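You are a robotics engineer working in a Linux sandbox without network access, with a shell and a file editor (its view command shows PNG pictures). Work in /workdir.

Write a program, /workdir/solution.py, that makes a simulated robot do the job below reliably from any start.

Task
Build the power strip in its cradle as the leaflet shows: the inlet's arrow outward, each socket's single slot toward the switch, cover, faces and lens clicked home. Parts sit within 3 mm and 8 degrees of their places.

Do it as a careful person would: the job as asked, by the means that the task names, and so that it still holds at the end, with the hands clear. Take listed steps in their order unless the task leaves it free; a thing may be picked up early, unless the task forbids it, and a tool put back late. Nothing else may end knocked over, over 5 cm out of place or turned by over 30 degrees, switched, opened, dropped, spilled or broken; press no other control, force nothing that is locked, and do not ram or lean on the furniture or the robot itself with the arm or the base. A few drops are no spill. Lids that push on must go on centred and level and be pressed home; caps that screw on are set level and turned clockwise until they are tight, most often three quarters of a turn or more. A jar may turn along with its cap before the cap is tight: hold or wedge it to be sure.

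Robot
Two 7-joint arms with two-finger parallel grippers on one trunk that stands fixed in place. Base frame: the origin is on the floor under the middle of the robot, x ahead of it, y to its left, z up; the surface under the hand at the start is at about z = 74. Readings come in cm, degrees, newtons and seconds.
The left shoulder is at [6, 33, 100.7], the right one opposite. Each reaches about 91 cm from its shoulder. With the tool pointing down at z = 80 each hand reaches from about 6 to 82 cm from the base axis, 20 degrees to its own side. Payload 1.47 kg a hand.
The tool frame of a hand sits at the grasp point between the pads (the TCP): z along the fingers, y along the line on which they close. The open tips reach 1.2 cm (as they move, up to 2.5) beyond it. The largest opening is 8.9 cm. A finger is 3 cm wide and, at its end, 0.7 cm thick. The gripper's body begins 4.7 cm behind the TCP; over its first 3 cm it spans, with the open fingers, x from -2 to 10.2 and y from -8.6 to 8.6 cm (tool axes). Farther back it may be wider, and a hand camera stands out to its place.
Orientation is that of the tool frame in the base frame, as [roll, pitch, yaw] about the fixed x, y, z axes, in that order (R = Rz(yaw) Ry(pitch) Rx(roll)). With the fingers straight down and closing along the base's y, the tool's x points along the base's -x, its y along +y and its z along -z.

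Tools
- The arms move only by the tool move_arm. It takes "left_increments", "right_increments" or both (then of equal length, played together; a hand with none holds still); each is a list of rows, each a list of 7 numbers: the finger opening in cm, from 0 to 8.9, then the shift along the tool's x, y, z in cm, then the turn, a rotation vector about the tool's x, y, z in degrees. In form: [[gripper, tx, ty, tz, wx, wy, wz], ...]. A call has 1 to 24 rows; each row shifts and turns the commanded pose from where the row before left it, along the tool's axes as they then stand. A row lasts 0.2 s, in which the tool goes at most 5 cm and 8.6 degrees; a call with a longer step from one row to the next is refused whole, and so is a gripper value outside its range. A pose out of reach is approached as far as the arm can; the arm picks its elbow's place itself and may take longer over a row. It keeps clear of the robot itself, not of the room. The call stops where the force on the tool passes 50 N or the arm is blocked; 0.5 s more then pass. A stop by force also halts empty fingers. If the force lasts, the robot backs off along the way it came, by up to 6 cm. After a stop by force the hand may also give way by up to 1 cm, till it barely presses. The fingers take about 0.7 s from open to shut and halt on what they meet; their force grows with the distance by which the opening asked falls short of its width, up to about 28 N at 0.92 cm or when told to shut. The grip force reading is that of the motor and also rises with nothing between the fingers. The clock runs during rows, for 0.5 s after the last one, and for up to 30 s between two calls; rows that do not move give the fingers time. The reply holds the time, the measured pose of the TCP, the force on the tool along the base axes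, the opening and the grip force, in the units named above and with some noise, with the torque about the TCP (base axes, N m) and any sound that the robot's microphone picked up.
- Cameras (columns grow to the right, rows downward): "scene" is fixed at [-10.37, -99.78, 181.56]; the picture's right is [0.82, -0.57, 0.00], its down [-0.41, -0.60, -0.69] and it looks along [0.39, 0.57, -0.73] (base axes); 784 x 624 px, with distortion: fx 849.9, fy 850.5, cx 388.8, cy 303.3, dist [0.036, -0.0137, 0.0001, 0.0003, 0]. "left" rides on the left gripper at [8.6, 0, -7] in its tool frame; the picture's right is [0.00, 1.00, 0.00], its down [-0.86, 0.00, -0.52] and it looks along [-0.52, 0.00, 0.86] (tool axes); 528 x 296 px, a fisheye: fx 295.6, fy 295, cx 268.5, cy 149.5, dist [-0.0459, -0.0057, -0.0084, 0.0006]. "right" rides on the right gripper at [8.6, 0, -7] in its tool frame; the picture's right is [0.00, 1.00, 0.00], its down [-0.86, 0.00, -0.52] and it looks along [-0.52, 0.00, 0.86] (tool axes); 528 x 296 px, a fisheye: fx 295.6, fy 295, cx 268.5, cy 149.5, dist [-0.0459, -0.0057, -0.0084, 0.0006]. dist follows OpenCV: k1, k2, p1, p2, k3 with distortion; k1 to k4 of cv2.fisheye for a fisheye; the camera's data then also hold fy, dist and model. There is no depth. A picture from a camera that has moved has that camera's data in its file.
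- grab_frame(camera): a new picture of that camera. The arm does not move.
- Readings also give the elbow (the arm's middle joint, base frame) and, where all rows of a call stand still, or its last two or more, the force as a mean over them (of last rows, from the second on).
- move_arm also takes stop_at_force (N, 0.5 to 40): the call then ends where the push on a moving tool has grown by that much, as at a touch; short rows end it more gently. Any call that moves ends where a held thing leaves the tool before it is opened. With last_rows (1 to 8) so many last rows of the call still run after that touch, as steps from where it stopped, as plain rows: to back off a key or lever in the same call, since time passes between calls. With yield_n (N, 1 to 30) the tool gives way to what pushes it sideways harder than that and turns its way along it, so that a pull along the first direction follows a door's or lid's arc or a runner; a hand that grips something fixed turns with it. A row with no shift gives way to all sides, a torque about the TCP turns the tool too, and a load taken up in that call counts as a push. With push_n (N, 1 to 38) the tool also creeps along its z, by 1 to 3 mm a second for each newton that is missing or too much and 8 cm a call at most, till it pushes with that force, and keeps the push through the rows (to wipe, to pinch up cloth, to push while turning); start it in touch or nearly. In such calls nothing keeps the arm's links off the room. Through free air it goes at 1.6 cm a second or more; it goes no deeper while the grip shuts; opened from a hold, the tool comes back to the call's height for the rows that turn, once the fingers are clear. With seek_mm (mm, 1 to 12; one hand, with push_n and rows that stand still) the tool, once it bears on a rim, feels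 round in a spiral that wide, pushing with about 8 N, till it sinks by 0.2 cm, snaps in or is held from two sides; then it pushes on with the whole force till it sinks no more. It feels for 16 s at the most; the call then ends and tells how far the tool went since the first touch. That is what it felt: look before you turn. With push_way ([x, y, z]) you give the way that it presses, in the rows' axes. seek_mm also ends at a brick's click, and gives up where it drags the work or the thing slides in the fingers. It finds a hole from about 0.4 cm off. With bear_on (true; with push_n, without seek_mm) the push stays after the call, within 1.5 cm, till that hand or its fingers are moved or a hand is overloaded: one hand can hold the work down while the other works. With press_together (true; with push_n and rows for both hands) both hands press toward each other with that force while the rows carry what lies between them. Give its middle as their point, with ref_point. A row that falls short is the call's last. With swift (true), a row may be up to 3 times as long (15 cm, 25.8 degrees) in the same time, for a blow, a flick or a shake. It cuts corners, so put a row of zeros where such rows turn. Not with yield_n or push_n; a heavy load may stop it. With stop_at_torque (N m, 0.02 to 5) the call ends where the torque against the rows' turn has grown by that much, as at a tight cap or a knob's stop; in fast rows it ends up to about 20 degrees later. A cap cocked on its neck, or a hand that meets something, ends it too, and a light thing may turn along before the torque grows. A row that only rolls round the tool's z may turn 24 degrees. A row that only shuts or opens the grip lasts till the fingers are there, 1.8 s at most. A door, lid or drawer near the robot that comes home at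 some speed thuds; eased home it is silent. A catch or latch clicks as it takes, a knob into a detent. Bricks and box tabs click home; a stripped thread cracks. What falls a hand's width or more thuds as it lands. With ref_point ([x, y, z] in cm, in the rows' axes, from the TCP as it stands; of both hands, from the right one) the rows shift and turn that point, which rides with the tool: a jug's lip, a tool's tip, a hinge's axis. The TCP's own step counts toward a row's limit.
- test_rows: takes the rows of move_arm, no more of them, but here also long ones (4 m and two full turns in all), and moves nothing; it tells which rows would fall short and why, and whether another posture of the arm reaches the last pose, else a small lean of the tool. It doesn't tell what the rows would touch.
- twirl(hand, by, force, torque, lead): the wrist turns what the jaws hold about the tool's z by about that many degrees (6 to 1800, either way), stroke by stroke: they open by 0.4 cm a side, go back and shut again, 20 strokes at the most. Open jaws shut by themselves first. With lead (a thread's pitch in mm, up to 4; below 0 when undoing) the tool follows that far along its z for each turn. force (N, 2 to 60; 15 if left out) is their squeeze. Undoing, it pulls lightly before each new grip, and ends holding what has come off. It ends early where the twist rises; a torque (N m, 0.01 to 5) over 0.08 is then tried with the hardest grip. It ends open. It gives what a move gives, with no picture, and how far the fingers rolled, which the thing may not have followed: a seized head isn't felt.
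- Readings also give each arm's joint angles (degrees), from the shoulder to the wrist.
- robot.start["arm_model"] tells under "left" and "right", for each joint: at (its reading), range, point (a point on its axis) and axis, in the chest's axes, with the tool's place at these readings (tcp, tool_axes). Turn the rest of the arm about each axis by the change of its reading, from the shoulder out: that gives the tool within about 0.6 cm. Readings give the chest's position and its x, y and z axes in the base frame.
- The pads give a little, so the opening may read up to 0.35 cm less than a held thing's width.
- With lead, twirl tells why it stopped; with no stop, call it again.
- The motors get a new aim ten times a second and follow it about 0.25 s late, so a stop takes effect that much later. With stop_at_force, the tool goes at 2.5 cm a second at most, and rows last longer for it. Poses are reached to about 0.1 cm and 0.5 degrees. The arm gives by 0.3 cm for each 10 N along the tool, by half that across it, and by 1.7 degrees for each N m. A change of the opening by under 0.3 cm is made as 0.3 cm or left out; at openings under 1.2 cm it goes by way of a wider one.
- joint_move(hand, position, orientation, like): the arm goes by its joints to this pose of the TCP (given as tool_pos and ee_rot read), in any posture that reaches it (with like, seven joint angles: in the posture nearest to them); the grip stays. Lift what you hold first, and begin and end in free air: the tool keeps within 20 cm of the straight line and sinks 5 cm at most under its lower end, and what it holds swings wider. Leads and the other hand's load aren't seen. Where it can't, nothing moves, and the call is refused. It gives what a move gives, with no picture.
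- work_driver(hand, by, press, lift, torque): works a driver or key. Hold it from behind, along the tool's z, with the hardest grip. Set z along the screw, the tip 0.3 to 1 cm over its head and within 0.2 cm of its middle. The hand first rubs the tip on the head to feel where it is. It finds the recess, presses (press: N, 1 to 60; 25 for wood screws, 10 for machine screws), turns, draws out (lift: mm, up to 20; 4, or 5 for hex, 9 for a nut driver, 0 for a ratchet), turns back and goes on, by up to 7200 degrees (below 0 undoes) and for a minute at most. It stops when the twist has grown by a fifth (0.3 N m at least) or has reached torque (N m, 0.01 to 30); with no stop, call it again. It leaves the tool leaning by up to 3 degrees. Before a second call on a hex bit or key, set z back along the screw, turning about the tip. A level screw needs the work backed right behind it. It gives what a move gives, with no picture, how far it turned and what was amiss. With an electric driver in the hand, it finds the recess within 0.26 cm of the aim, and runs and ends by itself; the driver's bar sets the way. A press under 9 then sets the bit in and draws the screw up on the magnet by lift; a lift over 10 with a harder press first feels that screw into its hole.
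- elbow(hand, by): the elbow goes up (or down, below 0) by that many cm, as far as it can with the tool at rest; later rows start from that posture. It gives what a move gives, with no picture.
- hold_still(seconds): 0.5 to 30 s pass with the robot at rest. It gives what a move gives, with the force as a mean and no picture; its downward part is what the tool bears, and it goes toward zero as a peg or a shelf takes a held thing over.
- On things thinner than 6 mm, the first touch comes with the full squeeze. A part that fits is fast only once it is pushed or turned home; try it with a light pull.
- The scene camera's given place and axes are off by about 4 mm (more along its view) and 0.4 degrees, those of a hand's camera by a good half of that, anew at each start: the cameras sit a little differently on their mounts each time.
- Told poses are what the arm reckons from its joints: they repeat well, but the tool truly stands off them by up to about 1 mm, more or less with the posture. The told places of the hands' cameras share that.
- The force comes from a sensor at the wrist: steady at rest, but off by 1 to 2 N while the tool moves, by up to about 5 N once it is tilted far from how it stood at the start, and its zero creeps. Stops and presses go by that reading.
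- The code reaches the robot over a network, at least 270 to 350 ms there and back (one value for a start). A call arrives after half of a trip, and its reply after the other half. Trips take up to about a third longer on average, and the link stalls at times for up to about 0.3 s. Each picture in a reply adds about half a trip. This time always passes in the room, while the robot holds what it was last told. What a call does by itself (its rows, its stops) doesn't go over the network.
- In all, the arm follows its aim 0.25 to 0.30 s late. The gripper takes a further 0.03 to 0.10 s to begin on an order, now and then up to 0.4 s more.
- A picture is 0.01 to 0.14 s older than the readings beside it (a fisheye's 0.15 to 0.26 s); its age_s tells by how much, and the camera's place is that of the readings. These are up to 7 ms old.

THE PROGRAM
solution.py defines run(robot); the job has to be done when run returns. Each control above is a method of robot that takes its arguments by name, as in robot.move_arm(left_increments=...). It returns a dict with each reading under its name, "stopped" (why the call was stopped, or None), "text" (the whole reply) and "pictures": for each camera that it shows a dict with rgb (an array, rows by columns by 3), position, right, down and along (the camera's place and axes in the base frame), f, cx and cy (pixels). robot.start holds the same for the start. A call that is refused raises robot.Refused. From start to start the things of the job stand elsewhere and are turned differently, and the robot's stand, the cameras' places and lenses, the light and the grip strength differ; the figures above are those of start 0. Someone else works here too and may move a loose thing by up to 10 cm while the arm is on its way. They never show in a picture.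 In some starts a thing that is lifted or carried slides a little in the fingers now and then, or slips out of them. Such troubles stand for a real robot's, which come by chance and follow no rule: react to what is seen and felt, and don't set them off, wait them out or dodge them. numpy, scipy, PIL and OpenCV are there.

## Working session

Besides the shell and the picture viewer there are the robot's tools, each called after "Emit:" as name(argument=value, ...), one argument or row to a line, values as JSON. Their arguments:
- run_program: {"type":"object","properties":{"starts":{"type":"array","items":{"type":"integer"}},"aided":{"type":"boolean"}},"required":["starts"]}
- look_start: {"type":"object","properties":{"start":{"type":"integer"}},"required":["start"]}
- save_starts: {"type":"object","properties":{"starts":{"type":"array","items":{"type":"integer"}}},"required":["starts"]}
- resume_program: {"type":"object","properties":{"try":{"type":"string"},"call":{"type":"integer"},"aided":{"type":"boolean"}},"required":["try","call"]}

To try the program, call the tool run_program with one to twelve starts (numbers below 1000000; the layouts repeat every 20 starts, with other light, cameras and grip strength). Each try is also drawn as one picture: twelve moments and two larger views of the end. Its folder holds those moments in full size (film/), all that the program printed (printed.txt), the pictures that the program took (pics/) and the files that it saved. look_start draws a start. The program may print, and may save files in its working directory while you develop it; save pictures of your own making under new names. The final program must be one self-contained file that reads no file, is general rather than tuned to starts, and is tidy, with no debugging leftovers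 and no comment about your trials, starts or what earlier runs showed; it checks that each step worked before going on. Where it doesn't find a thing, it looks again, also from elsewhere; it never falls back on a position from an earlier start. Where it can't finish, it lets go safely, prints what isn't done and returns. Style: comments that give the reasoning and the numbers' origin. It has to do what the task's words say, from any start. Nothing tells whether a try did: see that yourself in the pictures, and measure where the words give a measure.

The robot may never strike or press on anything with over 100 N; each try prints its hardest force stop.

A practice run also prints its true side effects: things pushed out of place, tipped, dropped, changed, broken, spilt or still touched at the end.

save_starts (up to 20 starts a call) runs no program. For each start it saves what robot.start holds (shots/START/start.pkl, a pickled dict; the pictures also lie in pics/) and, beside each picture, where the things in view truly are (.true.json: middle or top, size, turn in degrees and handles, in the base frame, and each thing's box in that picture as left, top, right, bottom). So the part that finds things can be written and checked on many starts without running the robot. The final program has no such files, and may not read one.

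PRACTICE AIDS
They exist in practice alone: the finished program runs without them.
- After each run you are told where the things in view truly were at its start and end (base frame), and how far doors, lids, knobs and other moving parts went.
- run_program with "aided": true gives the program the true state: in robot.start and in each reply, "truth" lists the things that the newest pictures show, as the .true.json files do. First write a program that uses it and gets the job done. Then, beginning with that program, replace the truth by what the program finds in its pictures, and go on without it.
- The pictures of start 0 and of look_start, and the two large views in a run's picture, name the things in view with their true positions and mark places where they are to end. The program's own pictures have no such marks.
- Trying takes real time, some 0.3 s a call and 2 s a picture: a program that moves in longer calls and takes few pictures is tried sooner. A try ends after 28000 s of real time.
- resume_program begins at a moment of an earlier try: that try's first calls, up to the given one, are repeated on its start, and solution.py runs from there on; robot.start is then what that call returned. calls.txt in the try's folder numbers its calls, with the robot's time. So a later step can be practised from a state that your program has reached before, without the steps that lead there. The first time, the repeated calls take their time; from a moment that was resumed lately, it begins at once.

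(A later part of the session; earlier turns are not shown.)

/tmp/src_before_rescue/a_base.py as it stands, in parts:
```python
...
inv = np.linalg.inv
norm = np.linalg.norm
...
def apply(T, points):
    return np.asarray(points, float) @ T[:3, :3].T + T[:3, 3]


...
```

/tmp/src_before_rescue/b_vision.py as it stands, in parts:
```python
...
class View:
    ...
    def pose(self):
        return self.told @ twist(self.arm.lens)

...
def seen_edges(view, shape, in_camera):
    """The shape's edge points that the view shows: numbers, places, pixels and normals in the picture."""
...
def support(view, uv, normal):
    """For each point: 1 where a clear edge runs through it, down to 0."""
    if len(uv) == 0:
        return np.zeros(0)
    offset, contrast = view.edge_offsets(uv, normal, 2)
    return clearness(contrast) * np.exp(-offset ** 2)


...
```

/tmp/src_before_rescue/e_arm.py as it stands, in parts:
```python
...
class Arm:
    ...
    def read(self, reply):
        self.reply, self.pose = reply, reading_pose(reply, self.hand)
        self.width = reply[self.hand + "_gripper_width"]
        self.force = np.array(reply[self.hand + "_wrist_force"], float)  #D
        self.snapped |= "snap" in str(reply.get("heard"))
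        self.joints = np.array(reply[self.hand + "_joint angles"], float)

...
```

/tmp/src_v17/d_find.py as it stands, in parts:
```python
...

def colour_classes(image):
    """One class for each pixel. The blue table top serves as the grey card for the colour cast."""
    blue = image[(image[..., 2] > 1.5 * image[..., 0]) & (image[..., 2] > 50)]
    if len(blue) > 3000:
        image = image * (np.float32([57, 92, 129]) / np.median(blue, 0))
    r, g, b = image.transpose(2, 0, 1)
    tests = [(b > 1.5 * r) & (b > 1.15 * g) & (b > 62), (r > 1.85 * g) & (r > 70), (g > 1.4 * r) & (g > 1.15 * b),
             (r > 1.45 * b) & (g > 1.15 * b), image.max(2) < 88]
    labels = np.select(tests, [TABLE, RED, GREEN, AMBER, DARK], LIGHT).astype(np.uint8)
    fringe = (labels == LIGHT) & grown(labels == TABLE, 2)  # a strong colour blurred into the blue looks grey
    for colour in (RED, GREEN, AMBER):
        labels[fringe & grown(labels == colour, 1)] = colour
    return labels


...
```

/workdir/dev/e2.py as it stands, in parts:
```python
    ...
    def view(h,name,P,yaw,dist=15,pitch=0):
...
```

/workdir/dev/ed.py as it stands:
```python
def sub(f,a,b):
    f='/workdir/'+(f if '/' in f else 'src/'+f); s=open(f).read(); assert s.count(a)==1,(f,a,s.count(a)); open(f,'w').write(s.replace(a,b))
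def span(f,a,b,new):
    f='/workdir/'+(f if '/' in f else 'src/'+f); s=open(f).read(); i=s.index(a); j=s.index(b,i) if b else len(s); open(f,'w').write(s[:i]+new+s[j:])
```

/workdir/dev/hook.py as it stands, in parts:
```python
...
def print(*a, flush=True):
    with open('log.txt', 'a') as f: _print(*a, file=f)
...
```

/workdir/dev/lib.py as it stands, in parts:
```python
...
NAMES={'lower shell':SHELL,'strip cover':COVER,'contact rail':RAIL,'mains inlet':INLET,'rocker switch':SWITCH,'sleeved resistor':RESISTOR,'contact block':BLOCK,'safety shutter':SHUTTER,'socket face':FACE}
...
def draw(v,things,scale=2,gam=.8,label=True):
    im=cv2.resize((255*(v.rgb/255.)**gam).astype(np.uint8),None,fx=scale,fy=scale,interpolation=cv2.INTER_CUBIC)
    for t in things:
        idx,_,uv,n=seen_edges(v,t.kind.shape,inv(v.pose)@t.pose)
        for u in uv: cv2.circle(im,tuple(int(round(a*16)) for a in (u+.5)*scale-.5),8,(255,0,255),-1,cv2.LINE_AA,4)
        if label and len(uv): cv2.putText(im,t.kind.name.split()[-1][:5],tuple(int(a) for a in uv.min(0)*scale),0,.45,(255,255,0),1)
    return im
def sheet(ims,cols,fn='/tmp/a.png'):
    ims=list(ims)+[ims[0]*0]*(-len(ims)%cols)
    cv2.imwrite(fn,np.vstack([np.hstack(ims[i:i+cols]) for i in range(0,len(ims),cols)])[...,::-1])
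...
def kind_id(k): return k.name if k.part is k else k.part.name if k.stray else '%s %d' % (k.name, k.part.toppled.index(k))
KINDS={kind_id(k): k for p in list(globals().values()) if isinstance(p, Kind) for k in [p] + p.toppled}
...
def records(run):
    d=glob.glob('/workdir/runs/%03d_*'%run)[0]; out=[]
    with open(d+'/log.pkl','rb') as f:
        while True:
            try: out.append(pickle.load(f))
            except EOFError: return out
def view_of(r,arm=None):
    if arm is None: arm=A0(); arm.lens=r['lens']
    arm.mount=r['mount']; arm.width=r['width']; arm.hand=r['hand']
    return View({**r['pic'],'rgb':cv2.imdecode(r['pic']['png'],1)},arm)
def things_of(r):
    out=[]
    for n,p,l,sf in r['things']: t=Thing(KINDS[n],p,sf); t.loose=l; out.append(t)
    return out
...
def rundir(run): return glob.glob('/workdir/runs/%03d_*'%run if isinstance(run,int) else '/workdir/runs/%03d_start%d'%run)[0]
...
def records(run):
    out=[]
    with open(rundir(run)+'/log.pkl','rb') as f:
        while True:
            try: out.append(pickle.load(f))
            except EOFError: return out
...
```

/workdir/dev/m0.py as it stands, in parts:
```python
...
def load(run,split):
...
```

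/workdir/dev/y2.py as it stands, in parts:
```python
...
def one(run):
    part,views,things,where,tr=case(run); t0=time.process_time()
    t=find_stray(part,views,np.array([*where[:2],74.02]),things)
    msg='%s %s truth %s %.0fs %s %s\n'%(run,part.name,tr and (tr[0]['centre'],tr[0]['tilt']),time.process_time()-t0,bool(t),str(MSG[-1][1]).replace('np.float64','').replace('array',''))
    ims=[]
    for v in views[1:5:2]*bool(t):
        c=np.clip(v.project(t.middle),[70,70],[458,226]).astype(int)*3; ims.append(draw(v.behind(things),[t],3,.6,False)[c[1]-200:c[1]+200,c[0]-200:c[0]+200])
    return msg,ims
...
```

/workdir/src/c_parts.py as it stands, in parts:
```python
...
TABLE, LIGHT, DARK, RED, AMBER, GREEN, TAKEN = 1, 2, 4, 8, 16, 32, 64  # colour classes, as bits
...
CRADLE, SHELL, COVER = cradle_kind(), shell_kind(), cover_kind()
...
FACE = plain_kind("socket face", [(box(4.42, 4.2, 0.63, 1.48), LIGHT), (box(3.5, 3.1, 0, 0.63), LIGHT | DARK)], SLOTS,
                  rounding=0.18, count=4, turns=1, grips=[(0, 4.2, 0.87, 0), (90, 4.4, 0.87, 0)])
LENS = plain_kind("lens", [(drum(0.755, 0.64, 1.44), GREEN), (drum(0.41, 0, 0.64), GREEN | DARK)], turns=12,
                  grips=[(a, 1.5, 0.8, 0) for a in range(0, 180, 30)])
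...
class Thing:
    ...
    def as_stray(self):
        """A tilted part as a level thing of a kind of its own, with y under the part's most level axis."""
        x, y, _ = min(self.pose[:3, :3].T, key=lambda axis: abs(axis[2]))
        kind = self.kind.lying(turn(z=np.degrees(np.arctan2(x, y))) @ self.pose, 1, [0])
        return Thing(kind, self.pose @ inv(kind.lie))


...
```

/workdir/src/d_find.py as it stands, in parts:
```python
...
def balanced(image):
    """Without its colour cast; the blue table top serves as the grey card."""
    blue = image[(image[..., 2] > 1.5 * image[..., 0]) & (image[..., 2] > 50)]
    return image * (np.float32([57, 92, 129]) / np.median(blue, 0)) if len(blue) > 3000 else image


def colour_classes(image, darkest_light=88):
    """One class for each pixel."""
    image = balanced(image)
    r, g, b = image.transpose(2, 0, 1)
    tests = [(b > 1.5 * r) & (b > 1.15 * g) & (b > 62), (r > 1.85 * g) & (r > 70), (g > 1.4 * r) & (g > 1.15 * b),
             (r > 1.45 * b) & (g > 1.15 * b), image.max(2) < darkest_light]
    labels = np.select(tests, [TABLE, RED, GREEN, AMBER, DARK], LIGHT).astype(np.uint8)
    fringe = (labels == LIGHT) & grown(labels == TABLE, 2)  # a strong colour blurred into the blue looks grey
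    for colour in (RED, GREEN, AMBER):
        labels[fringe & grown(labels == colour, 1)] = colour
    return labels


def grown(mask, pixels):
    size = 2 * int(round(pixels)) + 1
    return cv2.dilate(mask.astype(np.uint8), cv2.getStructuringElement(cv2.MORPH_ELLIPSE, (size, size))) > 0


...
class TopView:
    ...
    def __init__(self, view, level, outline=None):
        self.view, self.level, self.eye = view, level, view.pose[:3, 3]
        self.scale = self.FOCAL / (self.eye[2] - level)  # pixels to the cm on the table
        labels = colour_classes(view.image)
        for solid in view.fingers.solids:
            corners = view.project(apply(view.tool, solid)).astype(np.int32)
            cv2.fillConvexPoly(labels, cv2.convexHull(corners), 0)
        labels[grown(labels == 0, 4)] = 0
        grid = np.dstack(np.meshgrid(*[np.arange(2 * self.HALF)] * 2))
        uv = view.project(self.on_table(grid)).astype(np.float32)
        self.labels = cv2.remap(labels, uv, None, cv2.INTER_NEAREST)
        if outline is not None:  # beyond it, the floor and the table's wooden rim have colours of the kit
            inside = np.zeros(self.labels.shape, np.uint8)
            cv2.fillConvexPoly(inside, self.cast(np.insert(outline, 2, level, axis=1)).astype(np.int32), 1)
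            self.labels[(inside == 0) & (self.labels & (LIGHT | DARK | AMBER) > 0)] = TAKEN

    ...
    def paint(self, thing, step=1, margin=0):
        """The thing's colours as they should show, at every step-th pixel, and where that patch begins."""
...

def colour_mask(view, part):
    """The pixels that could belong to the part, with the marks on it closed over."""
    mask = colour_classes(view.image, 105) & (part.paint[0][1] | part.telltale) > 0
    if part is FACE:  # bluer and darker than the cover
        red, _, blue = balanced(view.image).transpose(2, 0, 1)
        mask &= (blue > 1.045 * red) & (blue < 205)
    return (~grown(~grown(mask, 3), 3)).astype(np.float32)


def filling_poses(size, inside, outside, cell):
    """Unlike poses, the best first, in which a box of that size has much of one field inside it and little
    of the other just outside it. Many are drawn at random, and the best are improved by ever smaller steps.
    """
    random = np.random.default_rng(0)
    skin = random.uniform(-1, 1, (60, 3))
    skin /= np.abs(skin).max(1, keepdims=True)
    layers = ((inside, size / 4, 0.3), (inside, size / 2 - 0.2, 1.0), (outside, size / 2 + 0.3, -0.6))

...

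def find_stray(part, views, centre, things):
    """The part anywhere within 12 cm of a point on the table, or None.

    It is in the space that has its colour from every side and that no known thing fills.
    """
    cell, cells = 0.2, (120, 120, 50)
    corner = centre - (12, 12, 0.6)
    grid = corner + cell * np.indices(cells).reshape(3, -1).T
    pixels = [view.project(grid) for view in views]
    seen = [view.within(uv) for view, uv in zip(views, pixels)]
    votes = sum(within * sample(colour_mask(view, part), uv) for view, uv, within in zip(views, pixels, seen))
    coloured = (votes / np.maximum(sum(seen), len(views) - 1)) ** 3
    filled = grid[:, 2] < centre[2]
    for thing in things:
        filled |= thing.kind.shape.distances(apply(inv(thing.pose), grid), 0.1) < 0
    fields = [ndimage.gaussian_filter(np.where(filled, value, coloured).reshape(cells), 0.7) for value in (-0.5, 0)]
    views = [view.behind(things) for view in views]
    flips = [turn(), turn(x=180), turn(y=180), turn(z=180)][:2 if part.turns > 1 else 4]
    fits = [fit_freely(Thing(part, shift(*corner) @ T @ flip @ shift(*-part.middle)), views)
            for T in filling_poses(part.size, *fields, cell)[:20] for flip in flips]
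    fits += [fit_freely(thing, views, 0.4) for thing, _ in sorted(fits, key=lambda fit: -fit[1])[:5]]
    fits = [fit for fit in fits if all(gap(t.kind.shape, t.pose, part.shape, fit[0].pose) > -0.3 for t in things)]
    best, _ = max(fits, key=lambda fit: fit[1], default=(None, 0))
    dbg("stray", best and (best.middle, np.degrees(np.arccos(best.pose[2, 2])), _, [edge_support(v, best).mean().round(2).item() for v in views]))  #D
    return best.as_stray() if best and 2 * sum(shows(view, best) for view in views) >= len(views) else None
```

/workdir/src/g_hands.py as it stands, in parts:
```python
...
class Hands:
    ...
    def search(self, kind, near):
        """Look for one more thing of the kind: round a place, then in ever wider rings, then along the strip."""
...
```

View /tmp/a.png

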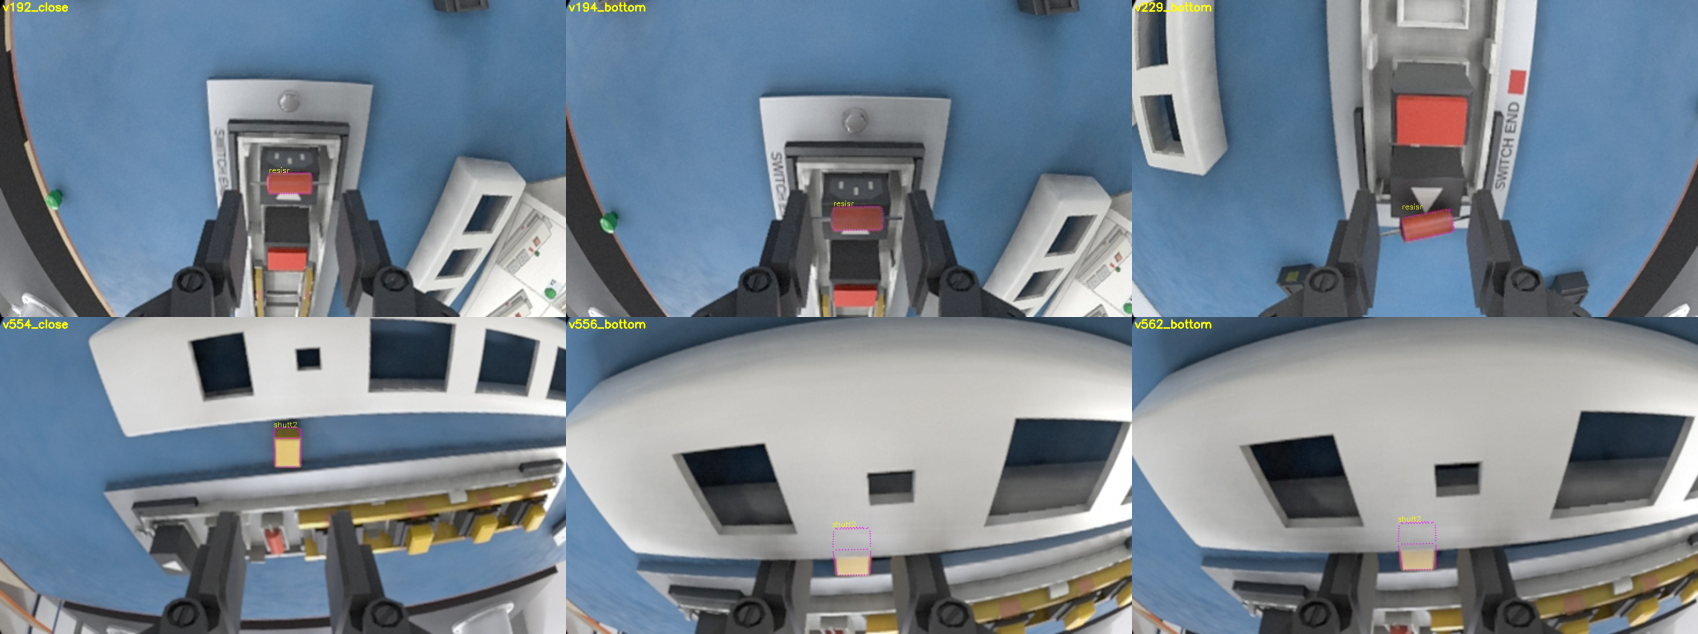

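```bash
cd /workdir && cat > dev/y4.py <<'EOF'
# stray views of a recorded call: y4.py RUN:START call  -> sheet
exec(open('/workdir/dev/lib.py').read())
ims=[]
for a in sys.argv[1:]:
    r,s,c=map(int,a.split(':'))
    R=[x for x in records((r,s)) if x['tag']=='stray' and x['call']==c]
    for x in R[::2]:
        ims.append(cv2.resize(draw(view_of(x),things_of(x),2,.6,False),(566,317),interpolation=cv2.INTER_AREA))
    print(a,len(R),[(u['name'],u['centre'],u['tilt']) for u in R[0]['truth'] if u['name'] in('contact block','mains inlet','sleeved resistor')])
sheet(ims,3)
EOF
OMP_NUM_THREADS=1 python3 dev/y4.py 24:5:797 24:7:163 24:7:318; grep -E '\[(31[89]|32[0-9]|33[0-2])\]|\.(32[0-9]|33[0-2]) ' runs/024_start7/log.txt | cut -c1-170; grep -E 'stray|PLAN|TROUBLE' runs/024_start11/log.txt | sed 's/np.float64//g; s/array//g' | sed -n 8,18p | cut -c1-170
```

```text
24:5:797 6 [('mains inlet', [41.9, 10.7, 76.6], 0), ('sleeved resistor', [41.8, 3.4, 76.4], 45), ('contact block', [41.6, -0.9, 76.6], 90), ('contact block', [41.8, -16.4, 76.1], 0), ('contact block', [41.9, -6.0, 76.1], 0), ('contact block', [41.9, -11.2, 76.1], 0)]
24:7:163 6 [('mains inlet', [41.8, 10.8, 76.9], 13), ('sleeved resistor', [55.9, 25.4, 74.5], 0), ('contact block', [40.3, 43.0, 75.0], 0), ('contact block', [56.1, 38.7, 75.0], 0), ('contact block', [50.1, 22.5, 75.0], 0), ('contact block', [62.3, 13.5, 75.0], 0)]
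24:7:318 6 [('mains inlet', [41.8, 10.8, 76.9], 13), ('sleeved resistor', [55.9, 25.4, 74.5], 0), ('contact block', [40.3, 43.0, 75.0], 0), ('contact block', [56.1, 38.7, 75.0], 0), ('contact block', [50.1, 22.5, 75.0], 0), ('contact block', [62.3, 13.5, 75.0], 0)]
[318] stray (array([40.73, 10.87, 77.1 ]), np.float64(105.50880410575468), np.float64(114.78207105144865), [0.34, 0.39, 0.52, 0.43, 0.39, 0.32])
[318] PLAN toppled inlet set down right [40.73 10.87 77.1 ] yaw 176.28 lean -0.0 3.88 5.68 [32.    0.   74.03]
[320] close toppled inlet [41.22 11.28 77.1 ] 173.67 0.49
    .321 r 8 {'stop_at_force': 6.0} [41.28 11.27 79.73] off [ 0.06 -0.01  0.   -0.02 -0.2   0.33] F [ 0.2 -0.5  0. ] w 5.68 J [ -5. 105.  55.]  
[322] bottom [ 0.19  0.05 -0.  ] -353.41 0.42
    .323 r 1  [41.31 11.19 79.79] off [ 0.03 -0.08  0.06 -0.13 -0.29  0.33] F [ 0.9 -3.2  1.1] w 2.37 J [ -5. 105.  55.]  
[323] held 2.37 [ 0.08 -0.15  0.06  0.12 -0.29 -6.25]
    .324 r 3  [41.26 11.28 85.87] off [-0.02  0.01  0.    0.26 -0.43  0.74] F [ 1.5 -0.7 -1.6] w 2.27 J [ -5. 103.  55.]  
    .325 r 6  [31.82  0.14 85.8 ] off [-0.1   0.13 -0.06  0.2  -0.02 -0.4 ] F [ 0.2 -0.7 -0.1] w 2.24 J [ -5. 137.  56.]  
    .326 r 18 {'stop_at_force': 6.0} [31.97 -0.05 78.68] off [ 0.05 -0.06  1.28  0.29 -0.13 -0.4 ] F [ 0.4 -0.5  0.1] w 2.2 J [ -4. 140.  55.] stopped in row 17 (right ha
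[326] set down toppled inlet -0.22 [ 0.4 -0.5  0.1]
    .328 r 1  [31.97 -0.05 78.68] off [ 0.05 -0.06  0.    0.3  -0.03 -0.4 ] F [ 0.2 -0.5  0. ] w 2.89 J [ -4. 140.  55.]  
    .329 r 2  [31.98 -0.04 82.63] off [ 0.06 -0.05 -0.05  0.29 -0.13 -0.4 ] F [ 0.4 -0.4  0. ] w 2.89 J [ -4. 139.  56.]  
    .330 r 8  [28.74  1.73 93.66] off [-0.03 -0.06  0.1   0.49 -0.17 -0.29] F [ 0.3 -0.8  0.2] w 8.88 J [  9. 130. 119.]  
    .332 r 15  [ 32.77 -50.04 105.77] off [-0.2  -0.06 -0.26  0.44 -0.05 -0.3 ] F [0.6 0.  0. ] w 8.88 J [-46. 127.  42.]  
[146] PLAN switch insert left [42.72 44.93 76.21] yaw 55.99 lean -0.0 2.6 4.4 [51.76  6.93 75.06]
[162] PLAN resistor insert left [71.13  7.94 74.51] yaw 25.57 lean -0.0 1.0 2.8 [51.77  3.53 75.91]
[169] TROUBLE the resistor slipped out of the fingers 
[193] stray (([52.27,  3.35, 76.51]), (28.404129588345114), (134.36697191417946), [0.71, 0.82, 0.81, 0.78, 0.72, 0.22])
[193] PLAN toppled resistor set down right [52.27  3.35 76.51] yaw 93.4 lean -10.0 2.13 3.93 [40.    0.   74.01]
[201] TROUBLE the fingers shut to 3.0 cm on the toppled resistor 
[227] stray (([51.78,  3.54, 76.02]), (33.29476946357694), (86.73900109946486), [0.75, 0.66, 0.42, 0.82, 0.72, 0.36])
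[227] TROUBLE no hand can get at the toppled resistor 
[254] stray (([51.86,  3.46, 76.17]), (28.363083000103227), (108.17878766073035), [0.81, 0.63, 0.52, 0.77, 0.58, 0.69])
[254] PLAN toppled resistor set down right [51.86  3.46 76.17] yaw -178.89 lean -10.0 0.99 1.89 [40.    0.   74.01]
[256] PLAN toppled resistor set down right [51.68  3.59 76.17] yaw 90.71 lean -10.0 2.05 3.85 [40.    0.   74.01]
```

View /tmp/a.png

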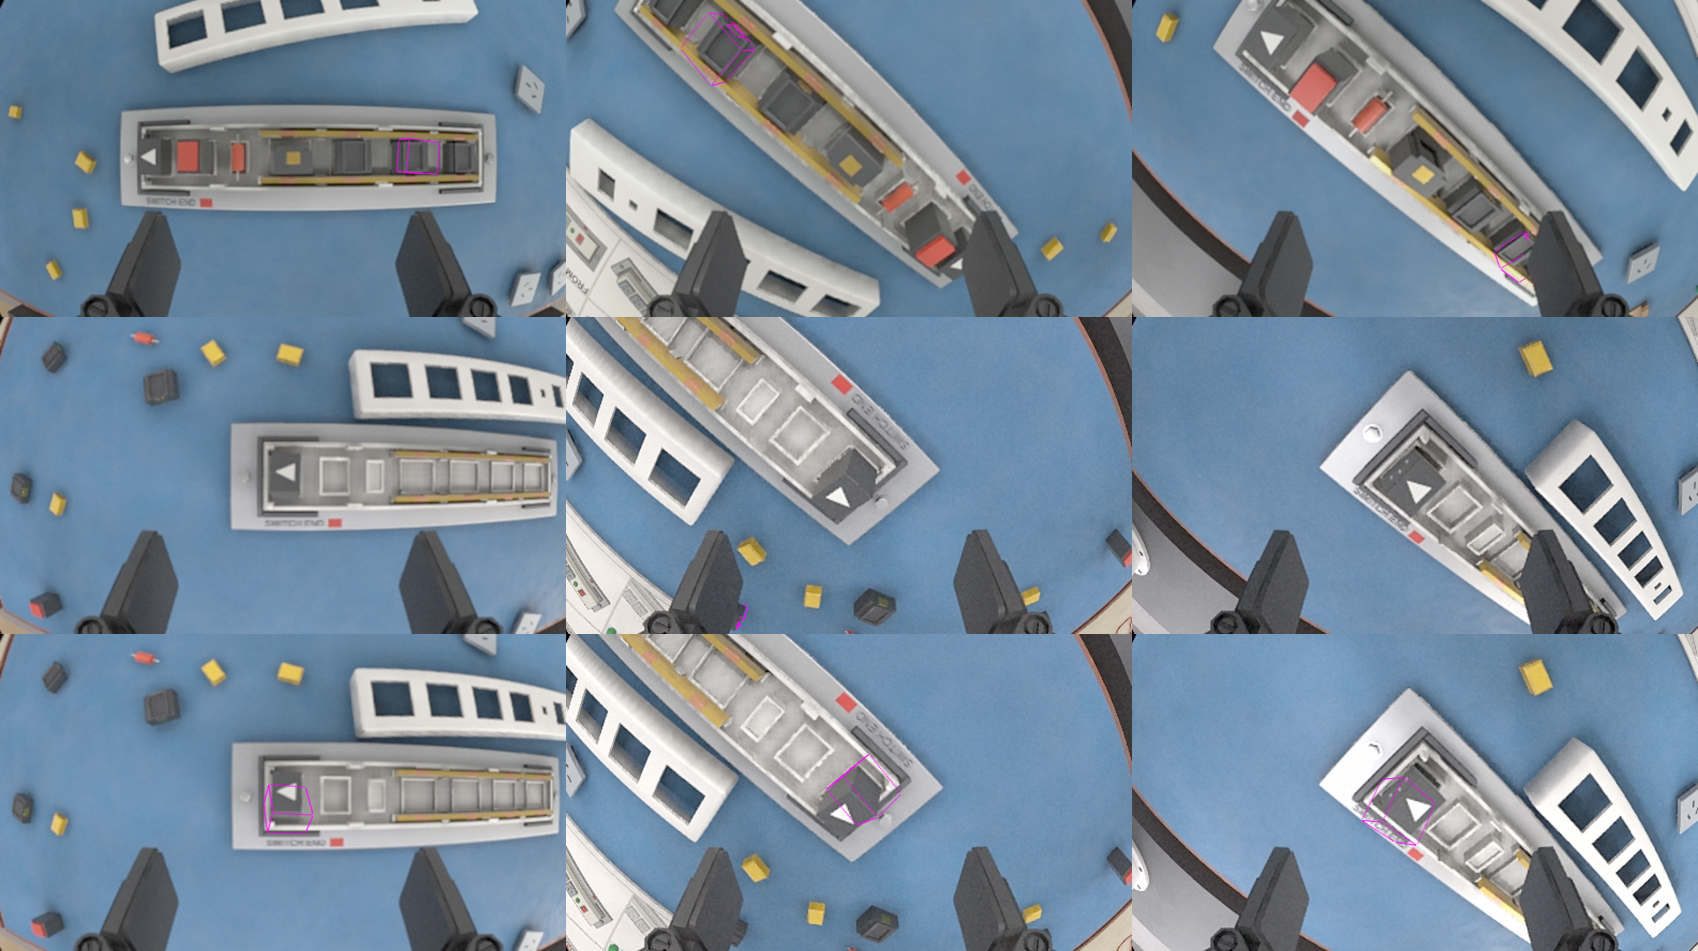

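```bash
cd /workdir && cat > dev/y5.py <<'EOF'
# collect stray cases -> dev/cases.pkl
exec(open('/workdir/dev/lib.py').read())
import re,os
out=[]
for run in [(23,s) for s in (0,1,2,3,4,5,7,10,11)]+[(24,s) for s in range(12)]:
    if not os.path.exists(rundir(run)+'/log.pkl'): print('no log',run); continue
    R=records(run); log=open(rundir(run)+'/log.txt').read()
    drops=[(int(c),n.replace('toppled ','')) for c,n in re.findall(r'\[(\d+)\] DROPPED (\D+) \d',log)]
    groups=[]
    for i,r in enumerate(R):
        if r['tag']=='stray':
            if R[i-1]['tag']!='stray' or (run[0]==24 and R[i-1]['call']!=r['call']): groups.append([i])
            else: groups[-1].append(i)
    n=collections.Counter()
    for g in groups:
        G=[R[i] for i in g]; d=[d for d in drops if d[0]<=G[0]['call']][-1]; n[d]+=1
        if n[d]>3 or len(G)<3: continue
        note=[r for r in R[:g[0]] if r['tag']=='note'][-1]; part=KINDS[d[1]]; things=things_of(note)
        if len([t for t in things if t.kind.part is part])>=part.count: 
            things.remove([t for t in things if t.kind.part is part and t.loose][-1])
        v=view_of(G[0]); p=apply(v.pose,(0,0,26)); lvl=[t for t in things if t.kind is CRADLE][0].pose[2,3]
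        tr=[u for r in G+[note] for u in r['truth'] or [] if NAMES.get(u['name'],LENS if 'lens' in u['name'] else None) is part and all(norm(np.array(u['centre'])-t.middle)>1 for t in things if t.kind.part is part)]
        tr.sort(key=lambda u:norm(np.array(u['centre'])-p))
        out.append(dict(id='%d:%d:%d'%(*run,G[0]['call']),part=d[1],views=G,things=[(kind_id(t.kind),t.pose,t.loose,t.seen_from) for t in things],centre=np.array([p[0],p[1],lvl]),truth=tr and (tr[0]['centre'],tr[0]['tilt'])))
        print(out[-1]['id'],d[1][-7:],len(G),p[:2].round(),out[-1]['truth'],end=' | ')
pickle.dump(out,open('/workdir/dev/cases.pkl','wb')); print(len(out))
EOF
OMP_NUM_THREADS=1 python3 dev/y5.py
```

```text
23:0:345 et face 6 [ 56. -11.] ([63.4, -15.9, 75.2], 168) | 23:1:326 t block 6 [ 47. -11.] ([46.7, -8.2, 76.8], 100) | 23:2:408 et face 6 [ 52. -21.] [] | 23:3:195 t block 6 [ 42. -26.] ([42.0, -26.0, 77.2], 110) | 23:4:240 t block 6 [ 47. -26.] ([46.6, -23.8, 76.9], 90) | 23:5:157 switch 6 [41.  7.] ([43.0, 8.6, 78.0], 17) | 23:7:355 t block 6 [ 42. -16.] ([46.0, -13.4, 75.8], 0) | 23:10:142 inlet 6 [52. 11.] ([52.1, 9.0, 76.9], 83) | 23:11:207 switch 6 [52.  7.] ([57.9, 15.5, 75.3], 90) | 24:0:437 shutter 6 [ 57. -16.] ([52.9, -14.1, 75.5], 90) | 24:0:853 et face 6 [ 57. -22.] [] | 24:1:297 t block 6 [ 46. -11.] ([47.1, -9.0, 76.5], 19) | 24:1:853 shutter 6 [47. -6.] ([46.5, -3.7, 75.9], 144) | 24:1:879 shutter 6 [47. -3.] ([46.5, -3.7, 75.9], 144) | 24:1:904 shutter 6 [47. -3.] ([46.5, -3.7, 75.9], 144) | 24:3:395 shutter 6 [ 42. -27.] ([37.9, -22.0, 75.5], 90) | 24:3:742 shutter 6 [ 42. -11.] ([41.8, -10.9, 77.7], 18) | 24:3:848 et face 6 [ 42. -11.] ([35.5, -11.3, 74.8], 2) | 24:3:997 et face 6 [ 42. -21.] [] | 24:4:190 esistor 6 [46. -7.] ([46.9, 1.6, 78.6], 0) | 24:4:223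 esistor 6 [47.  2.] ([46.9, 1.6, 78.6], 0) | 24:4:265 esistor 6 [47.  2.] ([46.9, 1.6, 78.6], 0) | 24:5:158 inlet 6 [41. 11.] ([42.1, 10.4, 77.0], 20) | 24:5:335 esistor 6 [41.  3.] ([42.2, 3.2, 76.6], 48) | 24:5:368 esistor 6 [42.  3.] ([41.7, 3.2, 76.5], 47) | 24:5:684 t block 6 [41. -6.] ([41.6, -1.0, 77.1], 90) | 24:5:797 t block 6 [42. -1.] ([41.6, -0.9, 76.6], 90) | 24:6:482 shutter 6 [62. -6.] ([61.5, -3.5, 75.7], 180) | 24:6:509 shutter 6 [62. -4.] ([61.5, -3.5, 75.7], 180) | 24:6:537 shutter 6 [62. -4.] ([61.5, -3.5, 75.7], 180) | 24:7:163 inlet 6 [42. 11.] ([41.8, 10.8, 76.9], 13) | 24:7:275 inlet 6 [42.  6.] ([41.8, 10.8, 76.9], 13) | 24:7:294 inlet 6 [ 42. -12.] ([41.8, 10.8, 76.9], 13) | 24:8:414 shutter 6 [ 42. -16.] ([42.2, -16.2, 77.7], 10) | 24:9:803 et face 6 [ 47. -21.] [] | 24:10:156 inlet 6 [52. 11.] ([52.0, 7.8, 77.0], 90) | 24:10:270 switch 6 [52.  7.] ([57.2, 6.1, 75.5], 90) | 24:10:381 esistor 6 [51.  3.] ([54.5, 3.3, 76.4], 0) | 24:10:463 t block 6 [ 52. -16.] [] | 24:10:1487 et face 6 [ 52. -11.] [] | 24:11:193 esistor 6 [52.  4.] ([52.2, 3.4, 76.6], 9) | 24:11:227 esistor 6 [52.  3.] ([51.8, 3.4, 76.4], 0) | 24:11:254 esistor 6 [52.  3.] ([51.8, 3.4, 76.4], 0) | 24:11:352 t block 6 [ 52. -16.] ([58.0, -7.3, 75.6], 104) | 24:11:466 t block 6 [ 52. -11.] ([51.7, -8.6, 76.7], 111) | 24:11:1138 et face 6 [52. -6.] ([45.2, -5.4, 75.2], 169) | 24:11:1333 et face 6 [ 52. -16.] [] | 47
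```

```bash
cd /workdir && cat > dev/y6.py <<'EOF'
# evaluate find_stray on the recorded cases: y6.py [regex]
exec(open('/workdir/dev/lib.py').read())
import re, multiprocessing as mp, warnings
warnings.simplefilter('ignore')
MSG=[]
def dbg(*a): MSG.append(a)
CASES=[c for c in pickle.load(open('/workdir/dev/cases.pkl','rb')) if re.search(sys.argv[1] if sys.argv[1:] else '',c['id']+c['part'])]
def one(i):
    c=CASES[i]; t0=time.process_time(); part=KINDS[c['part']]
    t=find_stray(part,[view_of(r) for r in c['views']],c['centre'],things_of(c)); m=MSG[-1][1]
    if not m: return '%s none'%c['id']
    return '%s %s %s err %s tilt %.0f/%s sc %.0f sup %.2f %s %.0fs'%(c['id'],c['part'][-5:],'Y' if t else 'n',c['truth'] and '%.1f'%norm(m[0]-c['truth'][0]),m[1],c['truth'] and c['truth'][1],m[2],np.nanmedian(m[3]),' '.join('%.2f'%x for x in m[4:]),time.process_time()-t0)
if __name__=='__main__':
    cv2.setNumThreads(1)
    with mp.Pool(2) as p:
        for m in p.imap(one,range(len(CASES))): print(m,flush=True)
EOF
cat > /tmp/m.py <<'EOF'
exec(open('/workdir/dev/lib.py').read())
C={c['id']:c for c in pickle.load(open('/workdir/dev/cases.pkl','rb'))}
ims=[]
for k in ('24:7:163','24:5:797','23:4:240','24:10:156'):
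    for n in (0,2,4):
        v=view_of(C[k]['views'][n]); b=balanced(v.image).max(2); lab=colour_classes(v.image)
        im=np.zeros(v.rgb.shape,np.uint8); im[:]=(255,255,255)
        for th,col in ((150,(0,200,0)),(135,(230,230,0)),(120,(255,120,0)),(105,(200,0,0)),(88,(0,0,0))): im[b<th]=col
        im[lab==TABLE]=(60,90,160); ims.append(im)
sheet(ims,3)
EOF
OMP_NUM_THREADS=1 python3 /tmp/m.py; OMP_NUM_THREADS=1 timeout 575 python3 dev/y6.py '^24'
```

```text
24:0:437 utter Y err 0.1 tilt 90/90 sc 219 sup 0.70  8s
24:0:853  face Y err [] tilt 178/[] sc 350 sup 0.48  22s
24:1:297 block Y err 0.2 tilt 19/19 sc 474 sup 0.62  12s
24:1:853 utter Y err 0.1 tilt 36/144 sc 269 sup 0.74  9s
24:1:879 utter Y err 0.2 tilt 38/144 sc 268 sup 0.69  9s
24:1:904 utter Y err 0.1 tilt 37/144 sc 258 sup 0.68  9s
24:3:395 utter Y err 0.1 tilt 87/90 sc 209 sup 0.66  8s
24:3:742 utter Y err 0.1 tilt 20/18 sc 301 sup 0.66  9s
24:3:848  face Y err 0.1 tilt 2/2 sc 547 sup 0.75  22s
24:3:997  face Y err [] tilt 179/[] sc 282 sup 0.47  22s
24:4:190 istor Y err 0.1 tilt 17/0 sc 168 sup 0.78  6s
24:4:223 istor Y err 0.1 tilt 109/0 sc 156 sup 0.78  6s
24:4:265 istor Y err 0.1 tilt 22/0 sc 152 sup 0.78  6s
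24:5:158 inlet Y err 0.5 tilt 91/20 sc 113 sup 0.40  22s
24:5:335 istor Y err 0.0 tilt 98/48 sc 183 sup 0.81  6s
24:5:368 istor Y err 0.1 tilt 88/47 sc 138 sup 0.73  7s
24:5:684 block Y err 0.1 tilt 90/90 sc 410 sup 0.54  13s
24:5:797 block Y err 10.3 tilt 173/90 sc 148 sup 0.52  13s
24:6:482 utter Y err 0.3 tilt 9/180 sc 162 sup 0.51  9s
24:6:509 utter Y err 0.2 tilt 13/180 sc 148 sup 0.51  10s
24:6:537 utter Y err 0.2 tilt 5/180 sc 163 sup 0.51  9s
24:7:163 inlet n err 1.2 tilt 76/13 sc 51 sup 0.33  22s
24:7:275 inlet n err 0.8 tilt 171/13 sc 50 sup 0.36  22s
24:7:294 inlet n err 21.4 tilt 178/13 sc 41 sup 0.32  20s
24:8:414 utter Y err 0.2 tilt 170/10 sc 288 sup 0.81  10s
24:9:803  face Y err [] tilt 1/[] sc 688 sup 0.77  23s
24:10:156 inlet Y err 0.1 tilt 91/90 sc 295 sup 0.55  20s
24:10:270 witch n err 0.6 tilt 94/90 sc 54 sup 0.33  11s
24:10:381 istor Y err 0.0 tilt 28/0 sc 181 sup 0.82  6s
24:10:463 block Y err [] tilt 83/[] sc 113 sup 0.45  8s
24:10:1487  face Y err [] tilt 1/[] sc 661 sup 0.71  21s
24:11:193 istor Y err 0.1 tilt 134/9 sc 134 sup 0.78  5s
24:11:227 istor Y err 0.4 tilt 125/0 sc 86 sup 0.69  5s
24:11:254 istor Y err 0.2 tilt 3/0 sc 104 sup 0.67  6s
24:11:352 block Y err 0.1 tilt 105/104 sc 290 sup 0.55  10s
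24:11:466 block Y err 0.1 tilt 106/111 sc 226 sup 0.54  12s
24:11:1138  face Y err 0.3 tilt 168/169 sc 394 sup 0.53  22s
24:11:1333  face Y err [] tilt 1/[] sc 703 sup 0.77  22s
```

View /tmp/a.png

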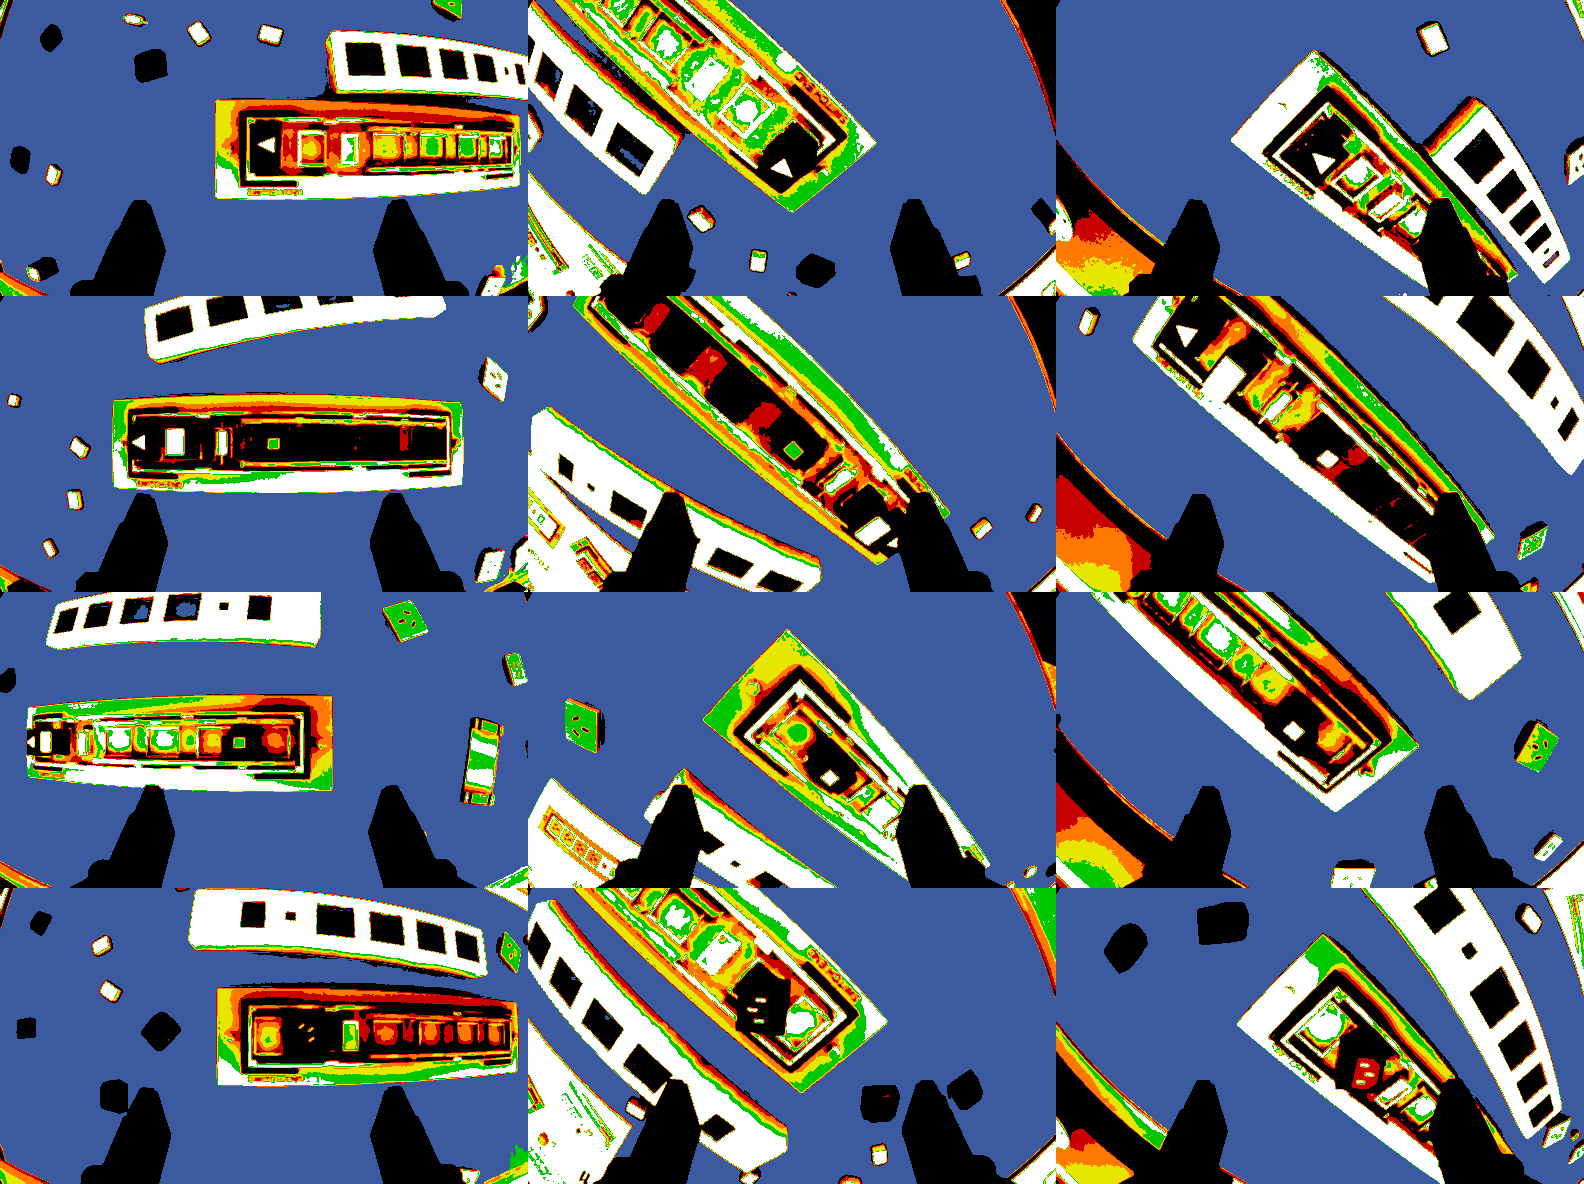

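```bash
cd /workdir && cat > /tmp/e3.py <<'EOF'
exec(open('/workdir/dev/ed.py').read())
span('d_find.py', "def colour_mask", "def filling_poses", '''def colour_mask(view, part):
    """The pixels that could belong to the part, with the marks on it closed over."""
    mask = colour_classes(view.image, TH) & (part.paint[0][1] | part.telltale) > 0
    if part is FACE:  # bluer and darker than the cover
        red, _, blue = balanced(view.image).transpose(2, 0, 1)
        mask &= (blue > 1.045 * red) & (blue < 205)
    _, number, stats, _ = cv2.connectedComponentsWithStats((~mask).astype(np.uint8))
    mask |= stats[number, cv2.CC_STAT_AREA] < 300  # the inlet's arrow covers up to 250 pixels
    return (~grown(~grown(mask, CL), CL)).astype(np.float32)


''')
sub('dev/y6.py', "MSG=[]\n", "MSG=[]\nimport os; exec(os.environ.get('X',''))\n")
EOF
python3 /tmp/e3.py; for x in "TH=88;CL=2" "TH=74;CL=2"; do echo $x; X="$x" OMP_NUM_THREADS=1 python3 dev/y6.py '(24.*(block|inlet|switch))|23:(5|10|4)' | cut -c4-; done
```

```text
TH=88;CL=2
4:240 block Y err 0.1 tilt 90/90 sc 414 sup 0.63  13s
5:157 witch Y err 0.1 tilt 17/17 sc 561 sup 0.64  14s
10:142 inlet Y err 0.1 tilt 94/83 sc 275 sup 0.55  20s
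1:297 block Y err 0.2 tilt 19/19 sc 470 sup 0.61  12s
5:158 inlet Y err 0.1 tilt 20/20 sc 344 sup 0.67  23s
5:684 block Y err 0.1 tilt 90/90 sc 408 sup 0.53  15s
5:797 block Y err 0.1 tilt 91/90 sc 414 sup 0.66  13s
7:163 inlet Y err 0.1 tilt 13/13 sc 243 sup 0.52  24s
7:275 inlet Y err 0.1 tilt 14/13 sc 360 sup 0.66  23s
7:294 inlet Y err 25.7 tilt 90/13 sc 98 sup 0.38  21s
10:156 inlet Y err 0.1 tilt 91/90 sc 285 sup 0.56  22s
10:270 witch Y err 0.1 tilt 89/90 sc 351 sup 0.55  12s
10:463 block Y err [] tilt 81/[] sc 128 sup 0.52  9s
11:352 block Y err 0.1 tilt 104/104 sc 286 sup 0.54  12s
11:466 block Y err 0.1 tilt 107/111 sc 227 sup 0.54  11s
TH=74;CL=2
4:240 block Y err 0.1 tilt 90/90 sc 411 sup 0.63  13s
5:157 witch Y err 0.1 tilt 17/17 sc 561 sup 0.64  12s
10:142 inlet n err 11.4 tilt 82/83 sc -20 sup 0.26  18s
1:297 block Y err 0.2 tilt 19/19 sc 472 sup 0.62  13s
5:158 inlet Y err 0.1 tilt 110/20 sc 244 sup 0.59  21s
5:684 block Y err 0.1 tilt 90/90 sc 408 sup 0.53  13s
5:797 block Y err 9.9 tilt 106/90 sc 116 sup 0.41  13s
7:163 inlet Y err 0.1 tilt 12/13 sc 246 sup 0.52  15s
7:275 inlet Y err 0.1 tilt 14/13 sc 357 sup 0.66  21s
7:294 inlet n err 21.4 tilt 176/13 sc 16 sup 0.26  20s
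10:156 inlet n err 10.4 tilt 88/90 sc 57 sup 0.32  17s
10:270 witch Y err 0.1 tilt 89/90 sc 353 sup 0.55  11s
10:463 block Y err [] tilt 100/[] sc 64 sup 0.34  9s
11:352 block Y err 0.1 tilt 104/104 sc 291 sup 0.55  11s
11:466 block Y err 0.1 tilt 107/111 sc 227 sup 0.54  12s
```

```bash
cd /workdir && cat > /tmp/e4.py <<'EOF'
exec(open('/workdir/dev/ed.py').read())
sub('d_find.py', "colour_classes(view.image, TH)", "colour_classes(view.image)")
sub('d_find.py', "~grown(~grown(mask, CL), CL)", "~grown(~grown(mask, 2), 2)")
sub('d_find.py', "def colour_classes(image, darkest_light=88):", "def colour_classes(image):")
sub('d_find.py', "image.max(2) < darkest_light]", "image.max(2) < 88]")
span('d_find.py', "    best, _ = max(fits", None, '''    best, _ = max(fits, key=lambda fit: fit[1], default=(None, 0))
    dbg("stray", best and (best.middle, np.degrees(np.arccos(best.pose[2, 2])), _, [own_support(best, views, things)]))  #D
    return best.as_stray() if best and own_support(best, views, things) > 0.4 else None
''')
sub('d_find.py', "def find_stray(", '''def own_support(thing, views, others):
    """The mean support of the thing's edges, but for those that lie on edges of the other things."""
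    points = []
    for view in views:
        _, _, uv, normal = seen_edges(view, thing.kind.shape, inv(view.pose) @ thing.pose)
        known = np.vstack([seen_edges(view, t.kind.shape, inv(view.pose) @ t.pose)[2] for t in others])
        own = norm(uv[:, None] - known, axis=2).min(1, initial=9) > 2
        points.extend(support(view, uv[own], normal[own]))
    return sum(points) / max(len(points), 100)


def find_stray(''')
sub('dev/y6.py', "def one(i):", '''if os.environ.get('FALSE'):
    CASES=[{**c,'part':p,'truth':[]} for c in CASES for p in {'shutter':['contact block','lens'],'contact block':['shutter','resistor'],'resistor':['switch'],'switch':['inlet']}.get(c['part'],[])]
    CASES=[c for n,c in enumerate(CASES) if n%5!=4 and not(c['part']=='inlet')]
def one(i):''')
EOF
python3 /tmp/e4.py; (OMP_NUM_THREADS=1 python3 dev/y6.py  | awk '{print $1,$2,$3,$5,$9,$11}' | paste - - - > /tmp/true.txt; FALSE=1 OMP_NUM_THREADS=1 python3 dev/y6.py | awk '{print $1,$2,$3,$9,$11}' | paste - - - - > /tmp/false.txt); cat /tmp/true.txt /tmp/false.txt
```

```text
23:0:345 face Y 0.2 584 0.65	23:1:326 block Y 0.1 370 0.63	23:2:408 face Y [] 730 0.78
23:3:195 block Y 0.1 352 0.57	23:4:240 block Y 0.1 414 0.62	23:5:157 witch Y 0.1 561 0.64
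23:7:355 block Y 0.1 399 0.56	23:10:142 inlet Y 0.1 275 0.54	23:11:207 witch Y 0.2 221 0.48
24:0:437 utter Y 0.1 219 0.69	24:0:853 face Y [] 348 0.53	24:1:297 block Y 0.2 470 0.58
24:1:853 utter Y 0.1 269 0.70	24:1:879 utter Y 0.1 254 0.66	24:1:904 utter Y 0.2 265 0.65
24:3:395 utter Y 0.1 210 0.66	24:3:742 utter Y 0.1 300 0.66	24:3:848 face Y 0.1 548 0.72
24:3:997 face Y [] 277 0.46	24:4:190 istor Y 0.1 168 0.79	24:4:223 istor Y 0.1 157 0.74
24:4:265 istor Y 0.1 151 0.72	24:5:158 inlet Y 0.1 344 0.67	24:5:335 istor Y 0.0 182 0.80
24:5:368 istor Y 0.1 139 0.71	24:5:684 block Y 0.1 408 0.52	24:5:797 block Y 0.1 414 0.64
24:6:482 utter Y 0.2 162 0.42	24:6:509 utter Y 0.2 133 0.43	24:6:537 utter Y 0.2 162 0.48
24:7:163 inlet Y 0.1 243 0.54	24:7:275 inlet Y 0.1 360 0.64	24:7:294 inlet n 25.7 98 0.11
24:8:414 utter Y 0.2 288 0.81	24:9:803 face Y [] 699 0.78	24:10:156 inlet Y 0.1 285 0.57
24:10:270 witch Y 0.1 351 0.54	24:10:381 istor Y 0.0 180 0.80	24:10:463 block Y [] 128 0.48
24:10:1487 face Y [] 662 0.74	24:11:193 istor Y 0.1 135 0.64	24:11:227 istor n 0.3 86 0.33
24:11:254 istor Y 0.2 107 0.51	24:11:352 block Y 0.1 286 0.56	24:11:466 block Y 0.1 227 0.46
24:11:1138 face Y 0.3 411 0.53	24:11:1333 face Y [] 703 0.77	
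23:1:326 utter n 62 0.37	23:1:326 istor n 41 0.31	23:3:195 utter n -5 0.26	23:3:195 istor n -12 0.00
23:4:240 istor n 17 0.38	23:7:355 utter n -15 0.19	23:7:355 istor n -0 0.31	24:0:437 block n 92 0.20
24:0:437 lens n -15 0.16	24:1:297 utter n 153 0.39	24:1:297 istor n 28 0.33	24:1:853 lens n -24 0.11
24:1:879 block n 162 0.31	24:1:879 lens n -16 0.11	24:1:904 block n 113 0.29	24:3:395 block n 70 0.09
24:3:395 lens n 87 0.22	24:3:742 block n 37 0.20	24:3:742 lens n -7 0.21	24:4:223 none   
24:4:265 witch n -45 0.16	24:5:335 witch n 4 0.16	24:5:368 witch n -2 0.19	24:5:684 istor n 78 0.03
24:5:797 utter n 55 0.40	24:5:797 istor n 52 0.09	24:6:482 block n 77 0.20	24:6:509 block n 57 0.18
24:6:509 lens n -49 0.01	24:6:537 block n 76 0.12	24:6:537 lens n -49 0.02	24:8:414 lens n -13 0.14
24:10:381 witch n -29 0.18	24:10:463 utter n 103 0.23	24:11:193 none   	24:11:227 witch n -69 0.13
24:11:254 witch n -1 0.12	24:11:352 utter Y 59 0.41	24:11:466 utter n 8 0.34	24:11:466 istor n 24 0.22
```

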